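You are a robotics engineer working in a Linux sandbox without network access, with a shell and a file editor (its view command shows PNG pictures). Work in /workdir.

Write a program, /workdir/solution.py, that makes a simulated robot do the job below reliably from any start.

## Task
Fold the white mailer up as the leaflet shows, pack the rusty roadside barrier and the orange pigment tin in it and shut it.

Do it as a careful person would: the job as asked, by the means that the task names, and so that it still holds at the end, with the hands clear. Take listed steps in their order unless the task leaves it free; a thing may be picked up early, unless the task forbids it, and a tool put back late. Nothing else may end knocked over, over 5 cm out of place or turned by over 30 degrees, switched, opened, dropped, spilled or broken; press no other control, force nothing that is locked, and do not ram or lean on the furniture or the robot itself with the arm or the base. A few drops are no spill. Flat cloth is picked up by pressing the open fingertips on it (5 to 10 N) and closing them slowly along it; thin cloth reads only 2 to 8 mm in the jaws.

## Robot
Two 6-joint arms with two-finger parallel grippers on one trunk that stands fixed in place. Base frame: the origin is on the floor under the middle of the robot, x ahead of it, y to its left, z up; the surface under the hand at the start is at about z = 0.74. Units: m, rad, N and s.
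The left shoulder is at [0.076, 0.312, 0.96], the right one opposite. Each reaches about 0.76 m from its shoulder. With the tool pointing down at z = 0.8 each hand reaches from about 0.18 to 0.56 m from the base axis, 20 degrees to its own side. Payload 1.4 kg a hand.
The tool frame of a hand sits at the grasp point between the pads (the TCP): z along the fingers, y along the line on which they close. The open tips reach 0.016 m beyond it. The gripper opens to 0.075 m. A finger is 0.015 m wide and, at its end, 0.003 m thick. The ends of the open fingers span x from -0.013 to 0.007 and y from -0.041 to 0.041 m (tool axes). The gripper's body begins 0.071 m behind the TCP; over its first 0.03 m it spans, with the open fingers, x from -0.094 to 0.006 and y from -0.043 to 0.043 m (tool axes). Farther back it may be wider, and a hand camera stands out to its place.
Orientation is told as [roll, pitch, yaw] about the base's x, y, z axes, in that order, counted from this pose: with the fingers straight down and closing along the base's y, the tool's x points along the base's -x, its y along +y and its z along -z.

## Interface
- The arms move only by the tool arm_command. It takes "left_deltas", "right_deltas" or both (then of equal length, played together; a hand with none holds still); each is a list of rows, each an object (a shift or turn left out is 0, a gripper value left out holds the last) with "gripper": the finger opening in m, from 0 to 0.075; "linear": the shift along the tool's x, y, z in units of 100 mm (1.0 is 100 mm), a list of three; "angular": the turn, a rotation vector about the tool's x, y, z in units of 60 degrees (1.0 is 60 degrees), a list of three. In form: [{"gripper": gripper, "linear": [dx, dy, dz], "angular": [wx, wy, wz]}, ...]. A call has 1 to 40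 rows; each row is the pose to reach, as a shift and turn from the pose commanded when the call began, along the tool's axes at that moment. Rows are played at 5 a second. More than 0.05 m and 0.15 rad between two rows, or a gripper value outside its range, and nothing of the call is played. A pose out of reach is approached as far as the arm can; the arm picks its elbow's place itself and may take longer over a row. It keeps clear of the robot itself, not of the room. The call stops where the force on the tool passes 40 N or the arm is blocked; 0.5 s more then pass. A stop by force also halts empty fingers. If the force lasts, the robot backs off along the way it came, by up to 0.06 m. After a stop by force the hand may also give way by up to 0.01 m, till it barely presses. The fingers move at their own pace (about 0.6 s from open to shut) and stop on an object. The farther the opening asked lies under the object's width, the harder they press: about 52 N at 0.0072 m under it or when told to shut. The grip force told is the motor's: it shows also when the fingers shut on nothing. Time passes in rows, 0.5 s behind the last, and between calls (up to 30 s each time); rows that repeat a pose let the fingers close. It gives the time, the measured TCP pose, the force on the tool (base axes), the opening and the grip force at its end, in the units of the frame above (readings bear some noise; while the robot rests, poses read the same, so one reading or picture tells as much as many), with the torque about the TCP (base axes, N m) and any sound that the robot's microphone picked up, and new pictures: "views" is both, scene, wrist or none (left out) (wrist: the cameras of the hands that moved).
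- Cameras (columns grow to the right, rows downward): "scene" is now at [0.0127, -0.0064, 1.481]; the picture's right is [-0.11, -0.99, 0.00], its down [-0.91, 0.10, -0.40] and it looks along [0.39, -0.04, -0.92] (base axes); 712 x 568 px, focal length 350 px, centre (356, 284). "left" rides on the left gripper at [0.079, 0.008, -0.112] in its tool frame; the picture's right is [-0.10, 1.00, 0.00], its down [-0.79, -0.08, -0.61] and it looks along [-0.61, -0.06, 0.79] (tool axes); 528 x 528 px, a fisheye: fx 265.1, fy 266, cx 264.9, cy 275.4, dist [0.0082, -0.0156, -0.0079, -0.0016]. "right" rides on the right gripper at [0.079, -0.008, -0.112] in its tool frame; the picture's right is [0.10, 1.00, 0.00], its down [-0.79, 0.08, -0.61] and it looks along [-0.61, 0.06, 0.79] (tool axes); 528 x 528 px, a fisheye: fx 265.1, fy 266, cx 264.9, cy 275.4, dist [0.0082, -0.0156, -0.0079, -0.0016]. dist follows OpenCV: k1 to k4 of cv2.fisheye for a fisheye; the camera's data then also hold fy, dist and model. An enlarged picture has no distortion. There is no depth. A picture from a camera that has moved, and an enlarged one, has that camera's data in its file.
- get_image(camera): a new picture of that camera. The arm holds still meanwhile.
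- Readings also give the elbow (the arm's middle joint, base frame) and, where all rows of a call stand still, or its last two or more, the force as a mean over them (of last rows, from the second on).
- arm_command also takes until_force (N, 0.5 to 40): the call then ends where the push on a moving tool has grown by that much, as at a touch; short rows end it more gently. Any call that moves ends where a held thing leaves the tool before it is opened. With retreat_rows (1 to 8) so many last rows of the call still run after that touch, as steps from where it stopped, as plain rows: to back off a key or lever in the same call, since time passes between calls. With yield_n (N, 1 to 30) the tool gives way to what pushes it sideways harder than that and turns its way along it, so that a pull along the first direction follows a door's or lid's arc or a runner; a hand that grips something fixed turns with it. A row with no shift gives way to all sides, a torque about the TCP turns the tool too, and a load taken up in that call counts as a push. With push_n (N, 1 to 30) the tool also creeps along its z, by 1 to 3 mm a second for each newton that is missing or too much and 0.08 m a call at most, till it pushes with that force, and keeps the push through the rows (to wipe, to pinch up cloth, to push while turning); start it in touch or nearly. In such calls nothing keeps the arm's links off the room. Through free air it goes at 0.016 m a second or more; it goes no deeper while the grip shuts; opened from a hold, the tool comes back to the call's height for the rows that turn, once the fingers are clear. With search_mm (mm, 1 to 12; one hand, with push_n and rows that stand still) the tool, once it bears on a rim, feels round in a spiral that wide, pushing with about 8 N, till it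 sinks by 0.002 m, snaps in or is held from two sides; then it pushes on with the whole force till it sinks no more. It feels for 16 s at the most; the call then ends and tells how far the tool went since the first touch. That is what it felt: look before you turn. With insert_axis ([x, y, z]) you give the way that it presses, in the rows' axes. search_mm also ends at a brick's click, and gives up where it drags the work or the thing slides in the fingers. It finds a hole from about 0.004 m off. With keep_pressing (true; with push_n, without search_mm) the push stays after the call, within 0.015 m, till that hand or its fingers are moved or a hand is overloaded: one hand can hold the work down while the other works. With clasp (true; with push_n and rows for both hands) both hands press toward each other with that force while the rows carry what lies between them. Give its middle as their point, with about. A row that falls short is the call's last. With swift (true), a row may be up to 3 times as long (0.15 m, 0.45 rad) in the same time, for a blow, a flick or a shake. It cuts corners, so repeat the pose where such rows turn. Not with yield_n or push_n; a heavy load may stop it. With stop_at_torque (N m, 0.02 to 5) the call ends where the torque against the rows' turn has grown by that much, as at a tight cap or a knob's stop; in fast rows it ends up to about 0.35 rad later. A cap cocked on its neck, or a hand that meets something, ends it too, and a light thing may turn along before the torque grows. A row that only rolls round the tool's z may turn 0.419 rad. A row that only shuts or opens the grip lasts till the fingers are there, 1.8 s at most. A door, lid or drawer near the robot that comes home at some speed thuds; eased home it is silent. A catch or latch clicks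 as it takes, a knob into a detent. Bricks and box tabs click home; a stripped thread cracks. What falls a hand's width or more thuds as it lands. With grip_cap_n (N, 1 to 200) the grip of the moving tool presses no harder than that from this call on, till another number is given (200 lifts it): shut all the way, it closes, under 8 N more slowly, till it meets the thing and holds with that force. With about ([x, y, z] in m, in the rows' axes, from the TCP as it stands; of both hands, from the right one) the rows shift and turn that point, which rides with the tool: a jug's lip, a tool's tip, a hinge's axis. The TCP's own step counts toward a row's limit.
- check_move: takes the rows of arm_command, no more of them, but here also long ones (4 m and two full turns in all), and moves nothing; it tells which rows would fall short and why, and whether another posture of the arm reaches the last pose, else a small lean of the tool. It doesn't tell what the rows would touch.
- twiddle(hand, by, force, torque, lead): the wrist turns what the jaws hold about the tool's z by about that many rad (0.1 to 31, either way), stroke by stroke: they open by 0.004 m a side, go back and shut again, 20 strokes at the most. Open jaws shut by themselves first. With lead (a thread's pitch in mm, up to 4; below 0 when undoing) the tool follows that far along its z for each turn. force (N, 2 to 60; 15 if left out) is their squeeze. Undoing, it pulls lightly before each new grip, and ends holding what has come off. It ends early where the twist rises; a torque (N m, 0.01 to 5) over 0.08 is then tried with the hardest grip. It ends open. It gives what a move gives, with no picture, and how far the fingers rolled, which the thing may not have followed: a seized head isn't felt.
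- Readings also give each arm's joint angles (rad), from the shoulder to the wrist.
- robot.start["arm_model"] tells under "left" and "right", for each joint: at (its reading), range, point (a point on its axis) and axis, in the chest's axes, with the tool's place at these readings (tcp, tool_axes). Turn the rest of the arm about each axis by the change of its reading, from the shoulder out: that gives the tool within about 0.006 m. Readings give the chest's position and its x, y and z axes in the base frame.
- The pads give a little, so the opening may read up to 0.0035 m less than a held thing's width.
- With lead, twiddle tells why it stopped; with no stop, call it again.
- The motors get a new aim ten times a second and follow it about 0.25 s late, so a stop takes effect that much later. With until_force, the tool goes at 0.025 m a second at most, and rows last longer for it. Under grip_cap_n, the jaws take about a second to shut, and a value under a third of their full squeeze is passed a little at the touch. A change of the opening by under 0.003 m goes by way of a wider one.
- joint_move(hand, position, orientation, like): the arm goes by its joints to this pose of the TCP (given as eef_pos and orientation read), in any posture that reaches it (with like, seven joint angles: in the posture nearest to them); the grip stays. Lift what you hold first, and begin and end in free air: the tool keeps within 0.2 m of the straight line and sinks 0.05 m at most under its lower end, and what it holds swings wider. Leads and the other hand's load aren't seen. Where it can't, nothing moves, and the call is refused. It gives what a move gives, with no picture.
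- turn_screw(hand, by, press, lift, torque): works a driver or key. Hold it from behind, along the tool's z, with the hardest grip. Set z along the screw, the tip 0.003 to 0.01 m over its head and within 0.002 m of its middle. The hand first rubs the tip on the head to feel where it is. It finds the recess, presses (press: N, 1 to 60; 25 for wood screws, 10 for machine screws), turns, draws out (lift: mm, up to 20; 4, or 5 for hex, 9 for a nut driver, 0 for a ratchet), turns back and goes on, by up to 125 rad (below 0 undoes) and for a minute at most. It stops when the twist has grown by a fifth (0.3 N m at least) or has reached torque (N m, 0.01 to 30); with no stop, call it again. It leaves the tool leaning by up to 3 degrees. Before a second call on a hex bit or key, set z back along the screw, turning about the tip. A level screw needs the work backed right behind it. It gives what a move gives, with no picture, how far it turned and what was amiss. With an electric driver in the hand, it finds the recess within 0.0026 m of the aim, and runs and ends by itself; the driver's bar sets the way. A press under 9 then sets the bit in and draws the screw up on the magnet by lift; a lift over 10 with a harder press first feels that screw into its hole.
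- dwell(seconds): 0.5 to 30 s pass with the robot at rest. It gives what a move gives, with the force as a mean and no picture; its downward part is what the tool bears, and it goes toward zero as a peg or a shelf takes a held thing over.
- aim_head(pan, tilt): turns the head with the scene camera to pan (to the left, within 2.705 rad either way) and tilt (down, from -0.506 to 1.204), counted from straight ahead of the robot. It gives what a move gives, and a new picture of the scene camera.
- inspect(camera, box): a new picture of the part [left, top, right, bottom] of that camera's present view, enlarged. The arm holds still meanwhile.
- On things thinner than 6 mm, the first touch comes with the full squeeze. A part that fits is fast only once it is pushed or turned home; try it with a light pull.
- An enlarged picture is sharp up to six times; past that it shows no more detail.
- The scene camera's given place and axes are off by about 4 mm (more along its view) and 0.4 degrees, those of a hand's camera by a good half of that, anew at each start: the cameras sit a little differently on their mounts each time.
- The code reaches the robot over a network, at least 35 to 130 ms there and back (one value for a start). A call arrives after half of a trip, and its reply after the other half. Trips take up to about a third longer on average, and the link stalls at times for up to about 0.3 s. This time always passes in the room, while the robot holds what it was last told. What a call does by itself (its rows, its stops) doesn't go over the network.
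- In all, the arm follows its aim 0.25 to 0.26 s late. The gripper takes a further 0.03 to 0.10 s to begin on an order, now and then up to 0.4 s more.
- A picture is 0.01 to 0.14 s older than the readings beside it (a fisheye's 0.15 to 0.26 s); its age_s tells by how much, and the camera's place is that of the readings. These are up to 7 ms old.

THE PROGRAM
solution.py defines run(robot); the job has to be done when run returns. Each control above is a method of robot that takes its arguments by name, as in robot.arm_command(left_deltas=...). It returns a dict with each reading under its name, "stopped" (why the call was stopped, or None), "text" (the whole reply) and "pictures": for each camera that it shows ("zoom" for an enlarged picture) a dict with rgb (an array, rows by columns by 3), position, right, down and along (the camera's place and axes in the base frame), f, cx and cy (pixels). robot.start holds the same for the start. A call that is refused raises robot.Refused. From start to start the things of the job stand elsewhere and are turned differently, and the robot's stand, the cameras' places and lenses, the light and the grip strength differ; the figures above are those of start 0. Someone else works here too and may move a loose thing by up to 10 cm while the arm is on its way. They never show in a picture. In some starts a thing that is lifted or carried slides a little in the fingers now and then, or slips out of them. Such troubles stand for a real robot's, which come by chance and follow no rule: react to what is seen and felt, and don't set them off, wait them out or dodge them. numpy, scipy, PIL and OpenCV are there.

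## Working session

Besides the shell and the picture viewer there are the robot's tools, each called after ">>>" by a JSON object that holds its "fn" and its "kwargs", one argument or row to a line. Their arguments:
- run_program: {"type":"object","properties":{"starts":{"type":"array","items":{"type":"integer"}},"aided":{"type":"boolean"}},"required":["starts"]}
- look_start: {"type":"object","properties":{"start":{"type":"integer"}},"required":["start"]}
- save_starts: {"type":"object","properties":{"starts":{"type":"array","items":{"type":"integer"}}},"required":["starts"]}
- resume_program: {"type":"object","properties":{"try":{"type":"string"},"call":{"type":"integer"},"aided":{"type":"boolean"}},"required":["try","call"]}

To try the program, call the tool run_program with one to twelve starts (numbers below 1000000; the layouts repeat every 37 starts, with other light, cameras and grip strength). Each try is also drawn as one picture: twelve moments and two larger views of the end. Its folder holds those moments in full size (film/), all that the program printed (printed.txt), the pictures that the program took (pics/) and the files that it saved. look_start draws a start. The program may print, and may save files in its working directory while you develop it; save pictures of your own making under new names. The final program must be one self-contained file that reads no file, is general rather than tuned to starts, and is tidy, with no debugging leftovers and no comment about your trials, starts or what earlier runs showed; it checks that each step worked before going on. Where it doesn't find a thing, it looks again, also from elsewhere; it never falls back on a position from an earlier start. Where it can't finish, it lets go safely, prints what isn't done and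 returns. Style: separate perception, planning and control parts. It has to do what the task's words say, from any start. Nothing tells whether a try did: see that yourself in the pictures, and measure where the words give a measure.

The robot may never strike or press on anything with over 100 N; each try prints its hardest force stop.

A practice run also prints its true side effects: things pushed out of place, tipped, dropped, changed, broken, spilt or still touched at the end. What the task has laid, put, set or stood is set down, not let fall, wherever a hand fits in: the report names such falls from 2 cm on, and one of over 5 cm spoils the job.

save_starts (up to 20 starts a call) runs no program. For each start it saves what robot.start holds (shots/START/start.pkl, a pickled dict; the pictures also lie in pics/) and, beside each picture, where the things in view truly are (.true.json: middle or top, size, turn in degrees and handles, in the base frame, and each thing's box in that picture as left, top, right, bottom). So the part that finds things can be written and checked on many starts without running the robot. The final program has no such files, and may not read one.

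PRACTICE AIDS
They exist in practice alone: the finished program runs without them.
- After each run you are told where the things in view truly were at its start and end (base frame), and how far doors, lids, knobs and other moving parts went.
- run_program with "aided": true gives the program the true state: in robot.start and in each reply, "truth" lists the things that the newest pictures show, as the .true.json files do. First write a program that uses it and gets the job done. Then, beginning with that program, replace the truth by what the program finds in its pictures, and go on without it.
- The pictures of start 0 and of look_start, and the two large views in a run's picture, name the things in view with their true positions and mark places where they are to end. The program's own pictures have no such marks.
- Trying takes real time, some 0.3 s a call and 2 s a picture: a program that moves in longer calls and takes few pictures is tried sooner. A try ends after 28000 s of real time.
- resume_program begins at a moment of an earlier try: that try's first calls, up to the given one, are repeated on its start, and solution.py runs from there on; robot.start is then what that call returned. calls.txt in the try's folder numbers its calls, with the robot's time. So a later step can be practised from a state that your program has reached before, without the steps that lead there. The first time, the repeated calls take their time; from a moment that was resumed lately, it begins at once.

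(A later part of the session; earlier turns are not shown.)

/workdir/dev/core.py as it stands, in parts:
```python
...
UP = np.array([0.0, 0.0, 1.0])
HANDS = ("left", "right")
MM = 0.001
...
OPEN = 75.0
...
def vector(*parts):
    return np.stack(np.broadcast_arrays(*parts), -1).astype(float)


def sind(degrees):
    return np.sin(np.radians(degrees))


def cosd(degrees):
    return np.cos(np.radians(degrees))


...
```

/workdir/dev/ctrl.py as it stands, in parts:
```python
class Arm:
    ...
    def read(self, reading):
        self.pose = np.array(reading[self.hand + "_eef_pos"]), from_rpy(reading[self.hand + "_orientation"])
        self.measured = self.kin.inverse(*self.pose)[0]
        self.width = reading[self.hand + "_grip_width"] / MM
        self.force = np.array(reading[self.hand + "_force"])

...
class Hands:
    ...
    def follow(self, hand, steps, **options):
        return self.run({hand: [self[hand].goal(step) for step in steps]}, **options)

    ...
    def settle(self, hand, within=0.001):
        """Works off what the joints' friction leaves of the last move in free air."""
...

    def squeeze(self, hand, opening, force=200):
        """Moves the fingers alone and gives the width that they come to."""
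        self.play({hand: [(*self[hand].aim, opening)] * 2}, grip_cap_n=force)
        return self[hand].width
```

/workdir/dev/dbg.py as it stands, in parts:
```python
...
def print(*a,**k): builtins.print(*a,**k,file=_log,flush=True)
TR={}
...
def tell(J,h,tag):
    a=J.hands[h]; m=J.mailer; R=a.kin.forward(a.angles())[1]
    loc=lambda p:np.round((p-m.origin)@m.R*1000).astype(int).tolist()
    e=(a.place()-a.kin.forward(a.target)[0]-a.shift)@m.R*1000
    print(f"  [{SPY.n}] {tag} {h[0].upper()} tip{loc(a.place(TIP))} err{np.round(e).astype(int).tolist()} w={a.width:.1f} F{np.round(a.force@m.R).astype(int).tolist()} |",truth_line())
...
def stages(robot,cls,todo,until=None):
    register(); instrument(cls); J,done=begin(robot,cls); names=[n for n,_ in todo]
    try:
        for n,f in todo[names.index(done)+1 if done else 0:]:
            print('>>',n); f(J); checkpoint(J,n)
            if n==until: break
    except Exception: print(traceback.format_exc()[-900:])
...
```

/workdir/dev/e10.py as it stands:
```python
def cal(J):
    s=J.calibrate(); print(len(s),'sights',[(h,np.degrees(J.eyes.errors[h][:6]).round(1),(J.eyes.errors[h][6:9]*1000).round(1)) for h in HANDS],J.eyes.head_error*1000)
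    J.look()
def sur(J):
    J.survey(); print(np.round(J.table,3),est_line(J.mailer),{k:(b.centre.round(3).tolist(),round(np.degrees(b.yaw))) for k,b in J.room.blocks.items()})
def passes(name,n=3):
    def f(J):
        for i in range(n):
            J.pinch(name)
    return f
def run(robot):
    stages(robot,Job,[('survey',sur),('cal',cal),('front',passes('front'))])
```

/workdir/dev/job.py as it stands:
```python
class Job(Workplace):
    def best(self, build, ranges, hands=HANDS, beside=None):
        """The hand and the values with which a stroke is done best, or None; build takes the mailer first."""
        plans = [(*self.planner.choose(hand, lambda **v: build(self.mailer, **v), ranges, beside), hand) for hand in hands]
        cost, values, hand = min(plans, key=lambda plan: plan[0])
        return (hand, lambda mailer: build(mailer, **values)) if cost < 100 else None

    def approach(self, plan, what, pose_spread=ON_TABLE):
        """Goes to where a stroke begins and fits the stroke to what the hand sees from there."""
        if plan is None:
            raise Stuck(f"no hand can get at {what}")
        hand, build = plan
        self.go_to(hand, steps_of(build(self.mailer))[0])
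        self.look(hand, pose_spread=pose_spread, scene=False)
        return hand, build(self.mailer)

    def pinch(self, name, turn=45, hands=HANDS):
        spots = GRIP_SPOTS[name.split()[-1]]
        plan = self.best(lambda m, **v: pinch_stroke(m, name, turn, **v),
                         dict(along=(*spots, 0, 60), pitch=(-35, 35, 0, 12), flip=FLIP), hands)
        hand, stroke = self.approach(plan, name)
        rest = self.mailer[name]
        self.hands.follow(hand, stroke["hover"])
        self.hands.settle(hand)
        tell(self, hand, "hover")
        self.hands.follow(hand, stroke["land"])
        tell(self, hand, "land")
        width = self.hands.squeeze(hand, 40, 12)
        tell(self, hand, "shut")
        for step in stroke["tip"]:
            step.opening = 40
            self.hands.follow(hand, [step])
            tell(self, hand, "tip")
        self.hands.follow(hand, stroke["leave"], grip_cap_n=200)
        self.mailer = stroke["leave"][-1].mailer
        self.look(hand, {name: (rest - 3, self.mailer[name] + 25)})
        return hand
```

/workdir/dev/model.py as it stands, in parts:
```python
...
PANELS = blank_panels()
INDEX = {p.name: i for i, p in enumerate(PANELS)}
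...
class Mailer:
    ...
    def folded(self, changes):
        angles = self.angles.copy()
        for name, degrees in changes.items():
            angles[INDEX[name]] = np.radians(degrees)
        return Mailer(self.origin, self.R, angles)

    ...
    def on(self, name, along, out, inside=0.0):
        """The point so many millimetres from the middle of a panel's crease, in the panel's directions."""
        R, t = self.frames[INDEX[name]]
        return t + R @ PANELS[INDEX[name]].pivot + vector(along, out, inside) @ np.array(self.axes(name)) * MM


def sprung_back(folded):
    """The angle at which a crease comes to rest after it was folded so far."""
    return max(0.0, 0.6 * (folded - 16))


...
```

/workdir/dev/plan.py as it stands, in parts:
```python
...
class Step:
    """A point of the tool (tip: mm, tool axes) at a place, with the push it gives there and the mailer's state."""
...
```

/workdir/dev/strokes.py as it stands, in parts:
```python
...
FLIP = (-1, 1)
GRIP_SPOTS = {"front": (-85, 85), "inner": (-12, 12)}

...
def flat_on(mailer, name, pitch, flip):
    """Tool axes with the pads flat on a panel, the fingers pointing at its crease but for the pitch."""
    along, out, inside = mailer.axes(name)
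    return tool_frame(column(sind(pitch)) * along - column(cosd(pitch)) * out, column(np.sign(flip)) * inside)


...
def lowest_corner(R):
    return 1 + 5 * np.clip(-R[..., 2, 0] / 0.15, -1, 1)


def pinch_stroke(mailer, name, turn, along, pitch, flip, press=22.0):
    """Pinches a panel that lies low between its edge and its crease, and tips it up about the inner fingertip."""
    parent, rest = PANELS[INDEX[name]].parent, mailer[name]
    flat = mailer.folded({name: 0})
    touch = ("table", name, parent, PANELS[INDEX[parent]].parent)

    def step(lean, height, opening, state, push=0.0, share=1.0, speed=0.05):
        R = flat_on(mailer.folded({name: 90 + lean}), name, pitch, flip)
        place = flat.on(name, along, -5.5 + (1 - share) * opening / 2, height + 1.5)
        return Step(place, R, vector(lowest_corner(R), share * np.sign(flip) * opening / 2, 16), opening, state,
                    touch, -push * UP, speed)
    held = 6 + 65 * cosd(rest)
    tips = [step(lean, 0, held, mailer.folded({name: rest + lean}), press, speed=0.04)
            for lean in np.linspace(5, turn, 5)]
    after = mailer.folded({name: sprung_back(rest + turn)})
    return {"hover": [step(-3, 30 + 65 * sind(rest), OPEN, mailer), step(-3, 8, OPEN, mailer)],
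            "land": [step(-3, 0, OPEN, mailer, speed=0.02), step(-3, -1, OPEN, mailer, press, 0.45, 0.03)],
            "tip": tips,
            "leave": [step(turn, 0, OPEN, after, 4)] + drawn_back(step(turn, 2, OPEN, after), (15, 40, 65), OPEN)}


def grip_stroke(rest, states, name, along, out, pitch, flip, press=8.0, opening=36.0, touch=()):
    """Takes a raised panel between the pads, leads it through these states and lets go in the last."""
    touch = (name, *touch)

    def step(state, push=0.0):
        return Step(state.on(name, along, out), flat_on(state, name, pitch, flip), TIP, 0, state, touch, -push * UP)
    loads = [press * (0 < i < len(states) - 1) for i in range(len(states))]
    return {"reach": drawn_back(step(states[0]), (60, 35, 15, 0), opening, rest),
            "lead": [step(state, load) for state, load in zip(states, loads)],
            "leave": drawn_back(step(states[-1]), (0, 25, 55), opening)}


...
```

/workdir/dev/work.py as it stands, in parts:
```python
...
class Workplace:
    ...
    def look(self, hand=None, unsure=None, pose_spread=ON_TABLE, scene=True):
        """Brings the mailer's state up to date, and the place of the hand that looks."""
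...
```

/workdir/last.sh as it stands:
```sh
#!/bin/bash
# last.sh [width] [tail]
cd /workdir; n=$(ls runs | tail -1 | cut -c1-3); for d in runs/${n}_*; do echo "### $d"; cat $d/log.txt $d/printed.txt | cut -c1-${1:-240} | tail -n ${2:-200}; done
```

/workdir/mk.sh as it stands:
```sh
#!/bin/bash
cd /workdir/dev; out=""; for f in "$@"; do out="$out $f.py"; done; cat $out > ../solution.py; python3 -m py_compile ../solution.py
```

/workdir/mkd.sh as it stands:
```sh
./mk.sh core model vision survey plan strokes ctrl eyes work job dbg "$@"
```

View /workdir/start0/pics/000_scene.png

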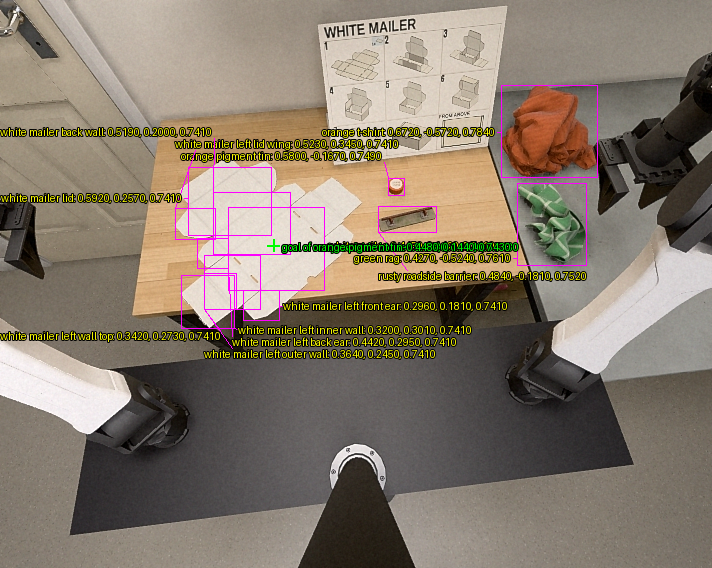

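```bash
cd /workdir; cat dev/survey.py; cat runs/021_start2/log.txt | cut -c1-220; grep -n "def pinch_fold" -A45 dev/old/dbg.py; ls pics
```

```text
class Overhead:
    """A picture as seen from straight above: rows run along the base's x, columns along its y."""

    def __init__(self, view, low, high, cell, height=TABLE):
        self.low, self.cell = np.array(low, float), cell
        x, y = np.meshgrid(np.arange(low[0], high[0], cell), np.arange(low[1], high[1], cell), indexing="ij")
        pixels = view.project(vector(x, y, height))
        self.seen = view.sees(pixels)
        self.colour = np.log(view.sample(view.rgb, pixels).astype(np.float32) + 6)
        self.xy = vector(x, y)

    def tones(self, wood):
        """Against the table's wood: how much lighter, redder and bluer each cell is."""
        red, green, blue = np.moveaxis(cv2.GaussianBlur(self.colour, (0, 0), 0.8) - wood, -1, 0)
        return green, red - green, blue - green


def blobs(mask, opening=1, closing=1):
    mask = cv2.morphologyEx(mask.astype(np.uint8), cv2.MORPH_CLOSE, np.ones((closing, closing)))
    count, labels = cv2.connectedComponents(cv2.morphologyEx(mask, cv2.MORPH_OPEN, np.ones((opening, opening))))
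    return sorted((labels == i for i in range(1, count)), key=lambda blob: -blob.sum())


def wood_colour(top):
    red, green, blue = np.moveaxis(top.colour, -1, 0)
    brown = top.seen & (green - blue > 0.2) & (red - green > 0.08) & (red - green < green - blue)
    brown &= green > np.percentile(green[top.seen], 35)
    return np.median(top.colour[blobs(brown, 5)[0]], 0) if brown.sum() > 500 else None


def find_table(top, wood):
    """The near, far, right and left edge of the table as far as it shows."""
    light, red, blue = top.tones(wood)
    bare = top.seen & (np.abs(light) < 0.35) & (np.abs(red) < 0.07) & (np.abs(blue) < 0.11)
    xy = top.xy[np.any(blobs(bare, 5)[:3], 0)]
    (near, right), (far, left) = np.percentile(xy, [0.2, 99.8], axis=0)
    return near, far, right, left


def blank_silhouette(yaw, cell, size):
    grid = (np.stack(np.meshgrid(*[np.arange(size)] * 2, indexing="ij"), -1) - size // 2) * cell
    local = grid @ rot(UP, yaw)[:2, :2]
    return np.any([p.holds(local) for p in PANELS], 0).astype(np.float32)


def find_blank(top, wood):
    """The flat blank as the shape that is pale where the wood round it is not."""
    light, _, blue = top.tones(wood)
    pale = np.clip(np.minimum((blue - 0.06) / 0.08, (light + blue - 0.15) / 0.15), 0, 1)
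    half = int(0.35 / top.cell)
    pale = np.pad(np.where(top.seen & (light > -0.6), 2 * pale - 1, 0), half).astype(np.float32)
    best = (0.0, None)
    for yaw in np.radians(np.arange(0, 360, 3)):
        shape = cv2.morphologyEx(blank_silhouette(yaw, top.cell, 2 * half + 1), cv2.MORPH_CLOSE, np.ones((2, 2)))
        ring = cv2.dilate(shape, np.ones((2 * int(0.02 / top.cell) + 1,) * 2)) - shape
        match = cv2.matchTemplate(pale, shape / shape.sum() - ring / ring.sum(), cv2.TM_CCORR) / 2
        if match.max() > best[0]:
            best = (match.max(), Mailer([*top.xy.reshape(-1, 2)[match.argmax()], TABLE], rot(UP, yaw)))
    return best[1] if best[0] > 0.5 else None


def covered_by(mailer, view, top, margin):
    """The cells of an overhead picture that the mailer hides."""
    mask = np.zeros(top.seen.shape, np.uint8)
    for p, (R, t) in zip(PANELS, mailer.frames):
        corners = view.on_plane(view.project(p.outline @ R[:, :2].T + t), TABLE)
        cv2.fillPoly(mask, [np.round((corners[:, 1::-1] - top.low[::-1]) / top.cell).astype(np.int32)], 1)
    return cv2.dilate(mask, np.ones((2 * int(margin / top.cell) + 1,) * 2)) > 0


def find_leaflet(top, wood, table, covered):
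    """The board that stands at the back of the table, from the line of its foot."""
    near, far, right, left = table
    light, _, blue = top.tones(wood)
    x, y = np.moveaxis(top.xy, -1, 0)
    pale = (blue > 0.12) & (light > 0) & ~covered & (x > near) & (x < far - 0.03) & (y > right) & (y < left)
    boards = blobs(pale, 3, 9)
    if not boards or boards[0].sum() * top.cell ** 2 < 0.015:
        return None
    columns = np.flatnonzero(boards[0].any(0))
    foot = top.xy[boards[0].argmax(0)[columns], columns]
    on_line = np.abs(foot[:, 0] - np.median(foot[:, 0])) < 0.04
    for within in (0.02, 0.01, 0.006):
        line = np.polyfit(foot[on_line, 1], foot[on_line, 0], 1)
        on_line = np.abs(foot[:, 0] - np.polyval(line, foot[:, 1])) < within
    end = foot[on_line, 1].max() + 0.005
    yaw = -np.arctan(line[0])
    centre = np.r_[np.polyval(line, end), end, TABLE] + rot(UP, yaw) @ [0.097, -0.215, 0.135]
    return Block(centre, (0.2, 0.44, 0.27), yaw)


GOODS = {"barrier": (0.144, 0.036, 0.024), "tin": (0.041, 0.041, 0.019)}


def find_goods(view, wood, table, mailer):
    """The barrier as a dull, dark bar and the tin as an orange disc."""
    near, far, right, left = table
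    top = Overhead(view, (near - 0.03, right), (far, left), 0.002)
    light, red, blue = top.tones(wood)
    free = top.seen & ~covered_by(mailer, view, top, 0.004)
    found = {}
    for blob in blobs(free & (light < -0.25) & (red < 0.03) & (light > -1.5), 3, 7):
        (x, y), size, angle = cv2.minAreaRect(top.xy[blob].astype(np.float32))
        if 0.125 < max(size) < 0.175 and 0.025 < min(size) < 0.06 and "barrier" not in found:
            found["barrier"] = Block((x, y, TABLE + 0.012), GOODS["barrier"],
                                     np.radians(angle + 90 * (size[1] > size[0])))
    for blob in blobs(free & (red > 0.3), 1, 9):
        (x, y), radius = cv2.minEnclosingCircle(top.xy[blob].astype(np.float32))
        on_barrier = "barrier" in found and found["barrier"].gaps(np.r_[x, y, TABLE]) < 0.01
        if 0.016 < radius < 0.034 and not on_barrier and "tin" not in found:
            middle = view.on_plane(view.project(np.r_[x, y, TABLE]), TABLE + 0.009)
            found["tin"] = Block(middle, GOODS["tin"])
    return found
>> survey
[ 0.265  0.85  -0.485  0.42 ]  @430.0,180.0,-42.0 {'next table': ([0.6, -0.815, 0.74], 0), 'leaflet': ([0.706, -0.217, 0.875], -4), 'barrier': ([0.411, -0.359, 0.752], 166), 'tin': ([0.404, -0.215, 0.749], 0)}
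== survey call 5 t=9 real=12
>> cal
12 sights [('left', array([-0.5, -0.4,  0.2, -1. , -0. ,  1.2]), array([ 1.1, -1. , -1.2])), ('right', array([-0.3,  0.2, -0.1,  0.8, -2.1,  1.5]), array([ 1.1,  1.9, -0.9]))] [ -0.836   3.329   3.949  -1.198   7.31  -16
  [34] look 448/460   @429.1,177.3,-42.9 | @426,180,-42
== cal call 34 t=89 real=125
>> front
  plan L 0.5 along=13 pitch=-8 flip=0
  plan R 484.6 along=85 pitch=35 flip=1
  [36] look 177/180 [-0.   0.  -0.7] Lfe=-2 @428.9,176.8,-43.0 | @426,180,-42
  [39] hover L tip[-9, -94, 9] err[0, 0, -1] w=75.1 F[2, 0, -1] | @426,180,-42
  [40] land L tip[-9, -95, 1] err[0, -1, 0] w=74.8 F[-3, 1, 22] | @426,181,-42
  [41] shut L tip[-9, -96, 1] err[0, -2, 0] w=65.3 F[1, 0, 22] | @425,179,-42
  [42] tip L tip[-9, -95, 6] err[0, -3, -1] w=65.1 F[2, -1, 21] | front=8 @425,179,-42
  [43] tip L tip[-9, -86, 8] err[0, 4, -5] w=39.4 F[3, 2, 18] | @424,178,-42
  [44] tip L tip[-9, -84, 12] err[0, 4, -6] w=39.2 F[-2, -1, 19] | @424,178,-42
  [45] tip L tip[-10, -82, 16] err[0, 3, -7] w=38.9 F[-3, -3, 19] | @424,178,-42
  [46] tip L tip[-10, -80, 20] err[0, 1, -8] w=38.6 F[-4, -4, 19] | @424,178,-42
  [49] look 499/517 [-0.2 -0.3 -2.3] Lfe=-2 @427.9,176.7,-42.8 | @425,179,-42
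  plan L 0.5 along=15 pitch=-7 flip=1
  plan R 483.0 along=77 pitch=35 flip=1
  [51] look 178/180 [ 0.   0.  -0.9] front=2 Lfe=-3 @426.7,175.1,-43.0 | @425,179,-42
  [55] hover L tip[-8, -93, 12] err[3, 0, 2] w=74.5 F[-2, 0, 0] | @425,179,-42
  [56] land L tip[-13, -94, 1] err[-2, 0, 0] w=74.2 F[-1, 3, 23] | @425,179,-42
  [57] shut L tip[-13, -95, 1] err[-1, -1, 0] w=66.7 F[-1, 1, 23] | @424,178,-42
  [58] tip L tip[-13, -93, 5] err[-2, -2, -1] w=66.7 F[1, -2, 22] | front=7 @424,178,-42
  [59] tip L tip[-13, -87, 10] err[-2, 3, -3] w=51.8 F[2, -1, 18] | @423,177,-42
  [60] tip L tip[-13, -83, 12] err[-2, 4, -6] w=40.2 F[-1, 0, 19] | @423,177,-42
  [61] tip L tip[-14, -81, 16] err[-2, 4, -7] w=40.0 F[-1, -1, 20] | @423,177,-42
  [62] tip L tip[-14, -78, 21] err[-1, 2, -7] w=39.7 F[-3, -4, 19] | @423,177,-42
  [65] look 502/520 [-0.1 -0.2 -2.1] Lfe=-2 @426.0,174.1,-42.7 | @423,177,-42
  plan L 0.4 along=14 pitch=-7 flip=1
  plan R 485.8 along=46 pitch=35 flip=1
  [67] look 179/181 [ 0.   0.  -0.7] Lfe=-4 @425.1,172.2,-43.0 | @423,177,-42
  [69] hover L tip[-10, -93, 9] err[0, 0, -1] w=74.8 F[2, 1, -1] | @423,177,-42
  [70] land L tip[-14, -94, 1] err[-3, 0, 0] w=74.5 F[1, 4, 22] | @423,177,-42
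  [71] shut L tip[-13, -96, 1] err[-3, -3, 0] w=63.2 F[-1, 0, 23] | @422,176,-42
  [72] tip L tip[-14, -95, 5] err[-3, -3, -1] w=63.2 F[-3, -4, 22] | front=7 @422,176,-42
  [73] tip L tip[-13, -88, 8] err[-2, 2, -5] w=40.8 F[3, 2, 19] | @421,174,-42
  [74] tip L tip[-14, -85, 12] err[-3, 3, -7] w=39.7 F[-1, -1, 17] | @421,174,-42
  [75] tip L tip[-14, -85, 16] err[-3, 0, -8] w=39.4 F[-2, -2, 19] | @421,174,-42
  [76] tip L tip[-14, -82, 20] err[-3, -1, -8] w=39.2 F[-4, -6, 20] | @421,174,-42
  [79] look 499/515 [-0.  -0.2 -1.7] Lfe=-3 @427.2,175.0,-42.7 | @424,178,-42
== front call 79 t=171 real=256
87:def pinch_fold(A,h,m,name,along,L,pitch,tops,P=16,N=8,first=True,pics=False):
88-    C=Crease(m,name); R0=pick_frame(A,h,C.c,-C.n,C.o,C.a,pitch); sg=-np.sign(R0[:,1]@C.o)
89-    tx=1+5*np.clip(-R0[2,0]/0.15,-1,1)
90-    g=0.075; tip=(tx,sg*g*500,16); R=C.turn(-3)@R0; r0=L+4-75
91-    if first: A.jump(h,*A.cmd(h,C.p(along,r0,0,80),R,tip,g)[:2]); A.look(h,m)
92-    A.settle(h,C.p(along,r0,0,25),R,tip,g); A.look(h,m)
93-    A.settle(h,C.p(along,r0,0,9),R,tip,g,3); A.tell(h,m,'hover',R)
94-    A.move({h:[A.cmd(h,C.p(along,r0,0,1.5),R,tip,g),A.cmd(h,C.p(along,r0+20,0,.5),R,(tx,sg*17,16),g,-C.n*P)]},step=0.004); A.tell(h,m,'press',R)
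95-    A.move({h:[(*A.aim[h],0.04)]*2},grip_cap_n=N); A.tell(h,m,'close',R)
96-    g=A.last[h+'_grip_width']; tip=(tx,sg*g*500,16); p,Rt=A.true(h); P0=p+Rt@np.array(tip)/1000; P0[2]=0.743
97-    for a in tops:
98-        R=C.turn(a)@R0; A.move({h:[A.cmd(h,P0,R,tip,0.04,-C.n*P)]},step=0.006,turn=0.06); A.tell(h,m,f'a{a}',R)
99-        if pics: wz(A,h,(130,100,400,300))
100-    A.move({h:[A.cmd(h,P0,R,tip,0.075,-C.n*5),A.cmd(h,P0+UP*0.07,R,tip,0.075)]},step=0.01,grip_cap_n=200); A.tell(h,m,'off',R)
leaflet.png
m.png
rect.png
starts0.png
starts10.png
```

View /workdir/pics/leaflet.png

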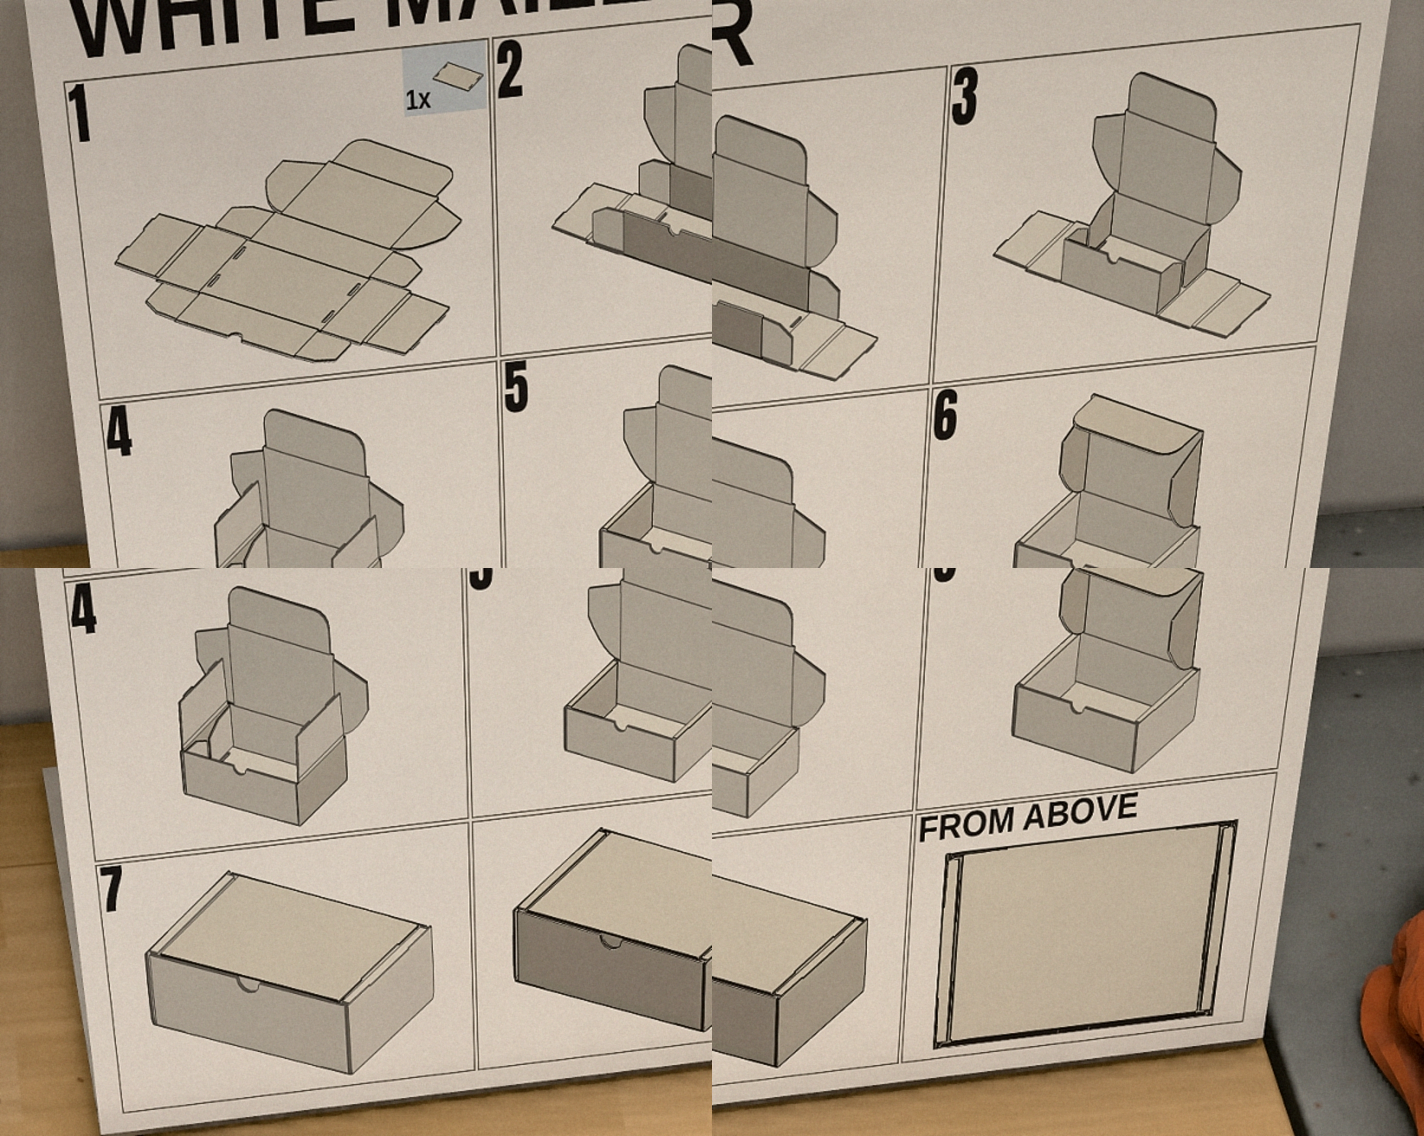

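```bash
cd /workdir; cat runs/017*/log.txt | cut -c1-200 | head -60; cat runs/015*/log.txt | cut -c1-200 | head -40
```

```text
mount [ 0.0013  0.0019 -0.0013]
  look  l 222/234 [-2.7 -6.3  3.5] [-1.9 -2.6 -0.7]
  look  l 193/202 [-2.8 -8.6  2.7] [-1.8 -2.6 -0.7]
hover t=7 l [-19.6, -129.8, 7.3] [-19.8, -54.8, 11.4] g=75.1/0 F [0 0 0] [0 0 0]    ([445, 142, 741], -52.0, 0)
press t=12 l [-23.5, -132.4, 0.8] [-23.3, -57.6, 2.8] g=74.8/0 F [-3  0 26] [-1  0  0]    ([445, 142, 741], -52.0, 0)
close t=18 l [-23.9, -131.3, 0.6] [-23.4, -60.8, 2.4] g=70.5/9 F [-1 -1 26] [-2  0  0]    ([445, 141, 741], -52.0, 0)
a5 t=19 l [-23.5, -129.9, 8.1] [-23.4, -59.9, 2.9] g=70.2/9 F [-2 -3 25] [1 0 0]   front=6.0 ([445, 141, 741], -52.0, 0)
a10 t=20 l [-23.2, -129.0, 14.6] [-23.1, -60.3, 3.3] g=69.6/14 F [-2 -3 24] [1 0 0]   front=11.7 ([445, 141, 741], -52.0, 0)
a15 t=21 l [-22.9, -127.2, 21.2] [-22.8, -60.1, 4.2] g=69.3/12 F [-3 -4 25] [1 0 0]   front=17.3 ([445, 141, 741], -52.0, 0)
a19 t=22 l [-22.9, -125.4, 26.4] [-22.8, -59.5, 5.0] g=69.3/11 F [-2 -4 25] [1 0 0]   front=21.6 ([445, 141, 741], -52.0, 0)
a23 t=24 l [-22.2, -123.0, 31.5] [-22.0, -59.4, 5.3] g=68.7/9 F [-4 -4 26] [1 0 0]   front=26.5 ([445, 141, 741], -52.0, 0)
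a27 t=25 l [-21.8, -120.6, 36.2] [-21.6, -60.5, 6.0] g=67.3/9 F [-1 -4 26] [0 0 0]   front=30.7 ([445, 141, 741], -52.0, 0)
a31 t=27 l [-21.4, -119.0, 39.1] [-20.8, -67.0, 6.9] g=61.2/9 F [-3 -4 25] [-1 -1  0]   front=33.2 ([445, 141, 741], -52.0, 0)
a35 t=28 l [-20.8, -116.5, 42.8] [-20.3, -66.4, 7.6] g=61.2/9 F [-2 -6 25] [ 0 -1  0]   front=36.7 ([445, 141, 741], -52.0, 0)
a40 t=29 l [-20.3, -112.4, 47.6] [-19.7, -65.8, 7.9] g=61.2/9 F [-2 -5 25] [ 0 -1  0]   front=41.9 ([445, 141, 741], -52.0, 0)
off t=33 l [-25.2, -117.0, 115.1] [-25.1, -59.8, 66.4] g=75.1/0 F [ 3  2 -3] [0 0 0]   front=14.9 ([447, 145, 742], -52.0, 0)
  look  l 177/188 [-1.1 -7.4  3.1] [-1.9 -2.5 -0.1]
hover t=38 l [-20.0, -130.6, 7.9] [-19.9, -55.6, 11.8] g=75.1/0 F [0 1 1] [0 0 0]   front=14.9 ([447, 145, 742], -52.0, 0)
press t=43 l [-21.8, -132.6, 1.4] [-21.9, -57.8, 3.5] g=74.8/0 F [ 0  4 21] [-1  0  0]   front=14.9 ([447, 145, 742], -52.0, 0)
close t=45 l [-21.7, -129.1, 1.0] [-21.2, -68.3, 3.2] g=60.9/12 F [-1  0 22] [-1  0  0]   front=14.9 ([444, 143, 742], -52.0, 0)
a10 t=46 l [-21.6, -127.1, 13.4] [-21.3, -67.2, 4.2] g=60.6/10 F [-3 -4 21] [1 0 0]   front=25.3 ([444, 143, 742], -52.0, 0)
a20 t=48 l [-20.6, -124.3, 24.5] [-20.4, -66.7, 5.6] g=60.6/9 F [-4 -4 22] [2 0 0]   front=34.9 ([444, 143, 741], -52.0, 0)
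a25 t=49 l [-20.7, -121.7, 30.3] [-20.3, -66.4, 6.3] g=60.3/8 F [-5 -6 23] [2 0 0]   front=40.3 ([444, 143, 741], -52.0, 0)
a30 t=50 l [-20.0, -119.1, 35.5] [-19.6, -66.3, 7.1] g=60.0/8 F [-2 -3 23] [2 0 0]   front=45.3 ([444, 143, 741], -52.0, 0)
a35 t=51 l [-19.4, -116.1, 41.0] [-19.0, -66.1, 7.9] g=60.0/7 F [ 0 -2 22] [1 0 0]   front=50.5 ([444, 143, 741], -52.0, 0)
a40 t=52 l [-18.5, -111.9, 46.4] [-18.0, -66.5, 9.4] g=58.6/11 F [ 1  0 23] [ 1 -1  0]   front=56.3 ([444, 143, 741], -52.0, 0)
a45 t=53 l [-18.1, -108.4, 50.5] [-17.6, -66.1, 10.0] g=58.6/11 F [-1 -3 24] [ 1 -1  0]   front=60.9 ([444, 143, 741], -52.0, 0)
a50 t=54 l [-17.3, -104.4, 54.9] [-16.5, -65.9, 10.7] g=58.6/11 F [-3 -4 24] [ 1 -1  0]   front=66.1 ([444, 143, 741], -52.0, 0)
off t=58 l [-22.7, -113.3, 120.8] [-22.9, -65.7, 63.5] g=74.5/0 F [ 0 -1 -1] [0 0 0]   front=30.9 ([445, 145, 742], -52.0, 0)
  look  l 174/186 [-1.8 -7.4  3.1] [-2.  -2.5 -0.1]
hover t=64 l [-19.6, -130.6, 7.9] [-19.8, -56.2, 11.7] g=74.5/0 F [0 0 1] [0 0 0]   front=30.9 ([445, 145, 742], -52.0, 0)
press t=68 l [-21.4, -132.3, 1.4] [-21.6, -58.2, 3.4] g=74.2/0 F [-5  2 22] [-1  0  0]   front=30.9 ([445, 145, 742], -52.0, 0)
close t=72 l [-20.9, -119.2, 1.3] [-21.0, -70.6, 3.3] g=48.7/7 F [ 0  0 22] [-1  0  0]   front=37.1 ([440, 141, 742], -52.0, 0)
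a10 t=74 l [-20.9, -109.8, 9.7] [-20.8, -69.6, 4.1] g=40.6/5 F [-4 -2 20] [2 0 0]   front=57.3 ([440, 141, 741], -52.0, 0)
a20 t=75 l [-19.2, -107.8, 16.6] [-19.1, -69.1, 6.4] g=40.0/2 F [3 1 4] [5 0 0] stopped in row 4 (left hand): the held thing left the tool; the commanded pose is now the measured one  front=65.0 ([441
a30 t=78 l [-19.2, -102.8, 24.7] [-19.0, -68.1, 6.7] g=39.1/0 F [-4 -2 23] [ 3 -1  0]   front=78.1 ([441, 142, 741], -52.0, 0)
a40 t=79 l [-17.9, -98.3, 32.0] [-17.7, -67.7, 8.4] g=38.6/0 F [-3 -2 23] [ 2 -1  0]   front=88.5 ([441, 142, 741], -52.0, 0)
a50 t=81 l [-17.1, -92.7, 38.3] [-16.6, -66.8, 9.6] g=38.6/0 F [-2 -4 24] [ 2 -1  0]   front=98.4 ([441, 141, 741], -52.0, 0)
off t=84 l [-23.1, -111.1, 115.6] [-23.5, -62.7, 58.2] g=75.1/0 F [-5 -7  0] [0 0 0]   front=49.0 ([441, 143, 742], -52.0, 0)
[[-148.0002  -88.        2.0002  -88.        2.0002 -118.0001]
 [ 173.      118.0001  175.0002   88.      178.0002  118.0001]]
mount [-0.0024  0.0015  0.0066]
  look  r 299/305 [ -1.9 -13.8   1.5] [-3.6  1.   6.2]
  look  r 249/257 [ 0.8 -9.4 -2.6] [-3.8 -0.2  7.1]
  look  r 236/259 [-0.1 -7.8 -2.8] [-3.6 -0.2  7.4]
hover t=7 r [236.9, 2.5, 6.2] [162.1, 2.3, 10.3] g=75.0/0 F [ 1 -1  1] [0 0 0]    ([371, 141, 741], -75.0, 0)
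  look  r 225/262 [ 0.9 -6.3  1.1] [-3.1 -0.3  7.4]
press t=12 r [237.7, 2.1, 2.2] [162.9, 1.9, 5.0] g=74.8/0 F [-2  2 16] [ 0 -1  0]    ([371, 141, 741], -75.0, 0)
close t=19 r [234.7, 1.5, 2.4] [173.2, 1.9, 4.8] g=61.5/5 F [ 1 -2 17] [-1 -1  0]   Rinner=0.8 Rtop=-0.5 ([372, 140, 742], -75.0, 0)
a3 t=20 r [234.7, 1.6, 6.3] [173.3, 1.9, 4.1] g=61.5/5 F [-1  2 16] [-1  1  0]   Rinner=4.9 ([372, 140, 742], -75.0, 0)
a10 t=22 r [231.7, 1.3, 12.4] [171.1, 1.6, 3.3] g=61.3/4 F [ 2 -3 16] [-1  1  0]   Rinner=10.6 Rtop=0.7 ([371, 140, 742], -75.0, 0)
a20 t=23 r [228.0, 1.2, 21.3] [170.2, 2.0, 2.4] g=60.8/9 F [ 1 -3 16] [ 0  2 -1]   Rinner=18.9 Rtop=2.3 ([371, 140, 742], -75.0, 0)
a30 t=25 r [223.6, 0.7, 28.9] [170.1, 2.2, 0.6] g=60.5/6 F [ 3 -6 16] [ 0  2 -2]   Rinner=29.1 Rtop=2.3 ([371, 140, 742], -75.0, 0)
off t=28 r [235.5, -0.4, 91.1] [170.8, -0.2, 53.2] g=75.0/0 F [ 2 -3 -2] [-1  0 -1]   Rinner=8.1 Rtop=-0.6 ([371, 140, 742], -75.0, 0)
  look  r 199/255 [-1.  -8.  -4.5] [-3.7 -0.2  6.9]
  look  r 208/257 [ 0.2 -7.1 -3.8] [-3.4 -0.4  7.1]
hover t=32 r [236.9, 3.5, 6.2] [162.0, 3.2, 10.5] g=75.0/0 F [0 0 2] [0 0 0]   Rinner=8.1 Rtop=-0.6 ([371, 140, 742], -75.0, 0)
  look  r 184/263 [ 4.  -2.4  2.3] [-2.4 -1.   7.2]
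press t=39 r [237.7, 1.4, 0.6] [163.0, 0.7, 3.2] g=74.8/0 F [-1  2 23] [ 0 -1  1]   Rinner=8.1 Rtop=0.6 ([371, 140, 742], -75.0, 0)
close t=46 r [234.5, 1.2, 0.6] [166.0, 0.7, 3.2] g=68.5/11 F [-2  2 24] [ 0 -1  0]   Rinner=8.2 Rtop=0.9 ([372, 137, 742], -75.0, 0)
a3 t=47 r [233.0, 1.0, 5.3] [164.9, 0.5, 2.7] g=68.2/10 F [ 0 -1 23] [0 1 0]   Rinner=12.1 Rtop=1.7 ([372, 137, 742], -75.0, 0)
a10 t=48 r [230.1, 1.6, 12.7] [163.1, 1.5, 2.5] g=67.8/8 F [-1 -1 23] [0 1 0]   Rinner=16.8 Rtop=4.2 ([372, 137, 742], -75.0, 0)
a20 t=50 r [224.7, 3.3, 22.4] [161.7, 3.9, 2.1] g=66.2/8 F [ 1 -2 22] [ 0  2 -1]   Rinner=23.3 Rtop=7.7 ([372, 137, 742], -75.0, 0)
a30 t=52 r [217.0, 2.1, 29.9] [161.3, 3.5, 0.3] g=63.1/12 F [ 3 -3 24] [ 1  2 -1]   Rinner=36.6 Rtop=5.4 ([372, 138, 742], -75.0, 0)
off t=55 r [230.3, -0.4, 94.5] [165.7, -0.5, 56.4] g=75.0/0 F [-6 10 -1] [0 0 0]   Rinner=12.4 Rtop=0.8 ([371, 137, 742], -75.0, 0)
```

```bash
cd /workdir; python3 - <<'E'
import re
s=open('dev/strokes.py').read()
a=s.index('def pinch_stroke'); b=s.index('def grip_stroke')
s=s[:a]+'''def pinch_stroke(mailer, name, turn, along, pitch, flip, held=None, gap=2.5, press=22.0):
    """Pinches a panel that lies low between its edge and its crease, and tips it up about the inner fingertip."""
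    parent, rest = PANELS[INDEX[name]].parent, mailer[name]
    flat = mailer.folded({name: 0})
    touch = ("table", name, parent, PANELS[INDEX[parent]].parent)
    edge = LENGTHS[name.split()[-1]] * cosd(rest)
    gap = max(gap, (OPEN - edge) / 2 - 2)

    def step(lean, height, opening, state, push=0.0, share=1.0, speed=0.05):
        R = flat_on(mailer.folded({name: 90 + lean}), name, pitch, flip)
        inner = edge + gap - OPEN if opening == OPEN else edge - opening
        place = flat.on(name, along, inner + (1 - share) * opening / 2, height + 1.5)
        return Step(place, R, vector(lowest_corner(R), share * np.sign(flip) * opening / 2, 16), opening, state,
                    touch, -push * UP, speed)
    tips = [step(lean, 0, held or OPEN - 2 * gap, mailer.folded({name: rest + lean}), press, speed=0.03)
            for lean in np.linspace(-2, turn, 6)]
    after = mailer.folded({name: sprung_back(rest + turn)})
    return {"hover": [step(-3, 30 + 65 * sind(rest), OPEN, mailer), step(-3, 8, OPEN, mailer)],
            "land": [step(-3, 0, OPEN, mailer, speed=0.02), step(-3, -1, OPEN, mailer, press, 0.45, 0.03)],
            "tip": tips,
            "leave": [step(turn, 1, OPEN, after), step(turn / 2, 15, OPEN, after, speed=0.1),
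                      step(-3, 30 + 65 * sind(after[name]), OPEN, after, speed=0.1)]}


'''+s[b:]
s=s.replace('GRIP_SPOTS = {"front": (-85, 85), "inner": (-12, 12)}','LENGTHS = {"front": 65.4, "inner": 64.6, "wing": 56.5, "flap": 60.5, "ear": 58.7}')
open('dev/strokes.py','w').write(s)
s=open('dev/ctrl.py').read()
s=s.replace('''    def squeeze(self''','''    def anchor(self, hand, step):
        """Takes a hand that has made contact to be where this step has it."""
        arm = self[hand]
        arm.shift = arm.shift + step.p + step.R @ step.tip - arm.place(step.tip / MM)

    def squeeze(self''')
open('dev/ctrl.py','w').write(s)
s=open('dev/job.py').read()
s=s[:s.index('    def pinch(')]
s=s.replace('return (hand, lambda mailer: build(mailer, **values)) if','return (hand, lambda mailer, **more: build(mailer, **values, **more)) if')
s=s.replace('return hand, build(self.mailer)','return plan')
open('dev/job.py','w').write(s)
E
cat > dev/e11.py <<'E'
def trial(J,name,lo,hi,pitch=0,turn=45,gap=2.5,N=12,P=22,hands=HANDS,passes=1):
    plan=J.best(lambda m,**v: pinch_stroke(m,name,turn,gap=gap,press=P,**v),dict(along=(lo,hi,(lo+hi)/2,20),pitch=(-35,35,pitch,6),flip=FLIP),hands)
    h,build=J.approach(plan,name); H=J.hands
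    for i in range(passes):
        s=build(J.mailer); rest=J.mailer[name]
        H.follow(h,s['hover']); H.settle(h); H.follow(h,s['land']); w=H.squeeze(h,40,N); tell(J,h,'shut')
        s=build(J.mailer,held=w); sh=H[h].shift; H.anchor(h,s['tip'][0]); out=[]
        for st in s['tip'][1:]:
            st.opening=40; H.follow(h,[st]); out.append(f"{H[h].width:.0f}/{TR.get(name,0):.0f}")
        print('   ',out,np.round((H[h].shift-sh)@J.mailer.R*1000,1))
        H.follow(h,s['leave'],grip_cap_n=200); J.mailer=s['leave'][-1].mailer; H[h].shift=sh
        J.look(h,{name:(rest-3,J.mailer[name]+25)},scene=False)
def run(robot):
    stages(robot,Job,[('survey',sur),('cal',cal),('front',lambda J:trial(J,'front',30,50,hands=['left'],passes=3)),
       ('li',lambda J:trial(J,'left inner',-10,10,hands=['left'],passes=3))])
E
echo /workdir/runs/021_start2/cp_cal.pkl > resume.txt; ./mkd.sh e11; ls runs | tail -3
```

```text
020_start2
020_start7
021_start2
```

>>> {"fn": "resume_program", "kwargs": {
  "try": "021_start2",
  "call": 34,
  "aided": true
}}

```text
start 2: the program crashed; ended at 89 s after 0 calls; force stops 0; side effects: none; picture: runs/022_start2/film.png
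truly, at the start (base frame, m): white mailer middle [0.426, 0.18, 0.741], turned -42.0 degrees; rusty roadside barrier middle [0.4, -0.359, 0.752], turned 166.0 degrees; white mailer inside top [0.429, 0.183, 0.743], turned -42.0 degrees; orange pigment tin middle [0.401, -0.219, 0.749], turned 87.0 degrees; white mailer right front ear middle [0.454, 0.03, 0.741], turned to -0.0 degrees (shut 90.0, open 0.0); white mailer left inner wall middle [0.277, 0.317, 0.741], turned to 0.0 degrees (shut 90.0, open 0.0); white mailer left wall top middle [0.303, 0.293, 0.741], turned to 0.0 degrees (shut 90.0, open 0.0); white mailer left back ear middle [0.398, 0.331, 0.741], turned to 0.0 degrees (shut 90.0, open 0.0); white mailer left outer wall middle [0.329, 0.269, 0.741], turned to 0.0 degrees (shut 90.0, open 0.0); mailer leaflet middle [0.687, -0.216, 0.873], turned -95.0 degrees; white mailer front wall middle [0.363, 0.111, 0.741], turned to 0.0 degrees (shut 90.0, open 0.0); white mailer left lid wing middle [0.47, 0.394, 0.741], turned to 0.0 degrees (shut 90.0, open 0.0); white mailer right inner wall middle [0.576, 0.044, 0.741], turned to 0.0 degrees (shut 90.0, open 0.0); white mailer right wall top middle [0.549, 0.068, 0.741], turned to 0.0 degrees (shut 90.0, open 0.0); white mailer right outer wall middle [0.523, 0.092, 0.741], turned to 0.0 degrees (shut 90.0, open 0.0); white mailer left front ear middle [0.273, 0.194, 0.741], turned to -0.0 degrees (shut 90.0, open 0.0)
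truly, at the end (base frame, m): white mailer middle [0.426, 0.18, 0.741], turned -42.0 degrees; rusty roadside barrier middle [0.4, -0.359, 0.752], turned 166.0 degrees; white mailer inside top [0.429, 0.183, 0.743], turned -42.0 degrees; orange pigment tin middle [0.401, -0.219, 0.749], turned 87.0 degrees; green rag middle [0.377, -0.574, 0.761], its own corners [[0.382, -0.514, 0.742], [0.295, -0.549, 0.742], [0.452, -0.553, 0.764], [0.479, -0.562, 0.741]], 24% lying open; white mailer left inner wall middle [0.277, 0.317, 0.741], turned to 0.0 degrees (shut 90.0, open 0.0); white mailer left wall top middle [0.303, 0.293, 0.741], turned to 0.0 degrees (shut 90.0, open 0.0); white mailer left back ear middle [0.398, 0.331, 0.741], turned to 0.0 degrees (shut 90.0, open 0.0); white mailer left outer wall middle [0.329, 0.269, 0.741], turned to 0.0 degrees (shut 90.0, open 0.0); white mailer left lid wing middle [0.47, 0.394, 0.741], turned to 0.0 degrees (shut 90.0, open 0.0)
truly, parts that move: white mailer right front ear turns from 90 (shut) to 0 (open) degrees: -0 at the start, -0 to -0 on the way, -0 at the end; white mailer left inner wall turns from 90 (shut) to 0 (open) degrees: 0 at the start, 0 to 0 on the way, 0 at the end; white mailer left wall top turns from 90 (shut) to 0 (open) degrees: 0 at the start, 0 to 0 on the way, 0 at the end; white mailer left back ear turns from 90 (shut) to 0 (open) degrees: 0 at the start, 0 to 0 on the way, 0 at the end; white mailer left outer wall turns from 90 (shut) to 0 (open) degrees: 0 at the start, 0 to 0 on the way, 0 at the end; white mailer front wall turns from 90 (shut) to 0 (open) degrees: 0 at the start, 0 to 0 on the way, 0 at the end; white mailer left lid wing turns from 90 (shut) to 0 (open) degrees: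 0 at the start, 0 to 0 on the way, 0 at the end; white mailer right inner wall turns from 90 (shut) to 0 (open) degrees: 0 at the start, 0 to 0 on the way, 0 at the end
Traceback (most recent call last):
  File "solution.py", line 1357, in run
    stages(robot,Job,[('survey',sur),('cal',cal),('front',lambda J:trial(J,'front',30,50,hands=['left'],passes=3)),
                                ^^^
NameError: name 'sur' is not defined. Did you mean: 'sum'?
```

```bash
cd /workdir; ./last.sh 200
```

```text
### runs/022_start2
Traceback (most recent call last):
  File "solution.py", line 1357, in run
    stages(robot,Job,[('survey',sur),('cal',cal),('front',lambda J:trial(J,'front',30,50,hands=['left'],passes=3)),
                                ^^^
NameError: name 'sur' is not defined. Did you mean: 'sum'?
```

```bash
cd /workdir; sed -n 1,5p dev/e10.py >> dev/dbg.py; python3 -c "import pyflakes" ; cat > dev/undef.py <<'E'
import symtable,builtins,sys
src=open('/workdir/solution.py').read(); top=symtable.symtable(src,'s','exec')
known={s.get_name() for s in top.get_symbols() if s.is_assigned() or s.is_imported() or s.is_namespace()}|set(dir(builtins))
def walk(t):
    for s in t.get_symbols():
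        if s.is_global() and s.is_referenced() and s.get_name() not in known: print('UNDEFINED',s.get_name(),'in',t.get_name())
    for c in t.get_children(): walk(c)
walk(top)
E
echo 'python3 undef.py' >> mk.sh; ./mkd.sh e11
```

```text
Traceback (most recent call last):
  File "<string>", line 1, in <module>
    import pyflakes
ModuleNotFoundError: No module named 'pyflakes'
```

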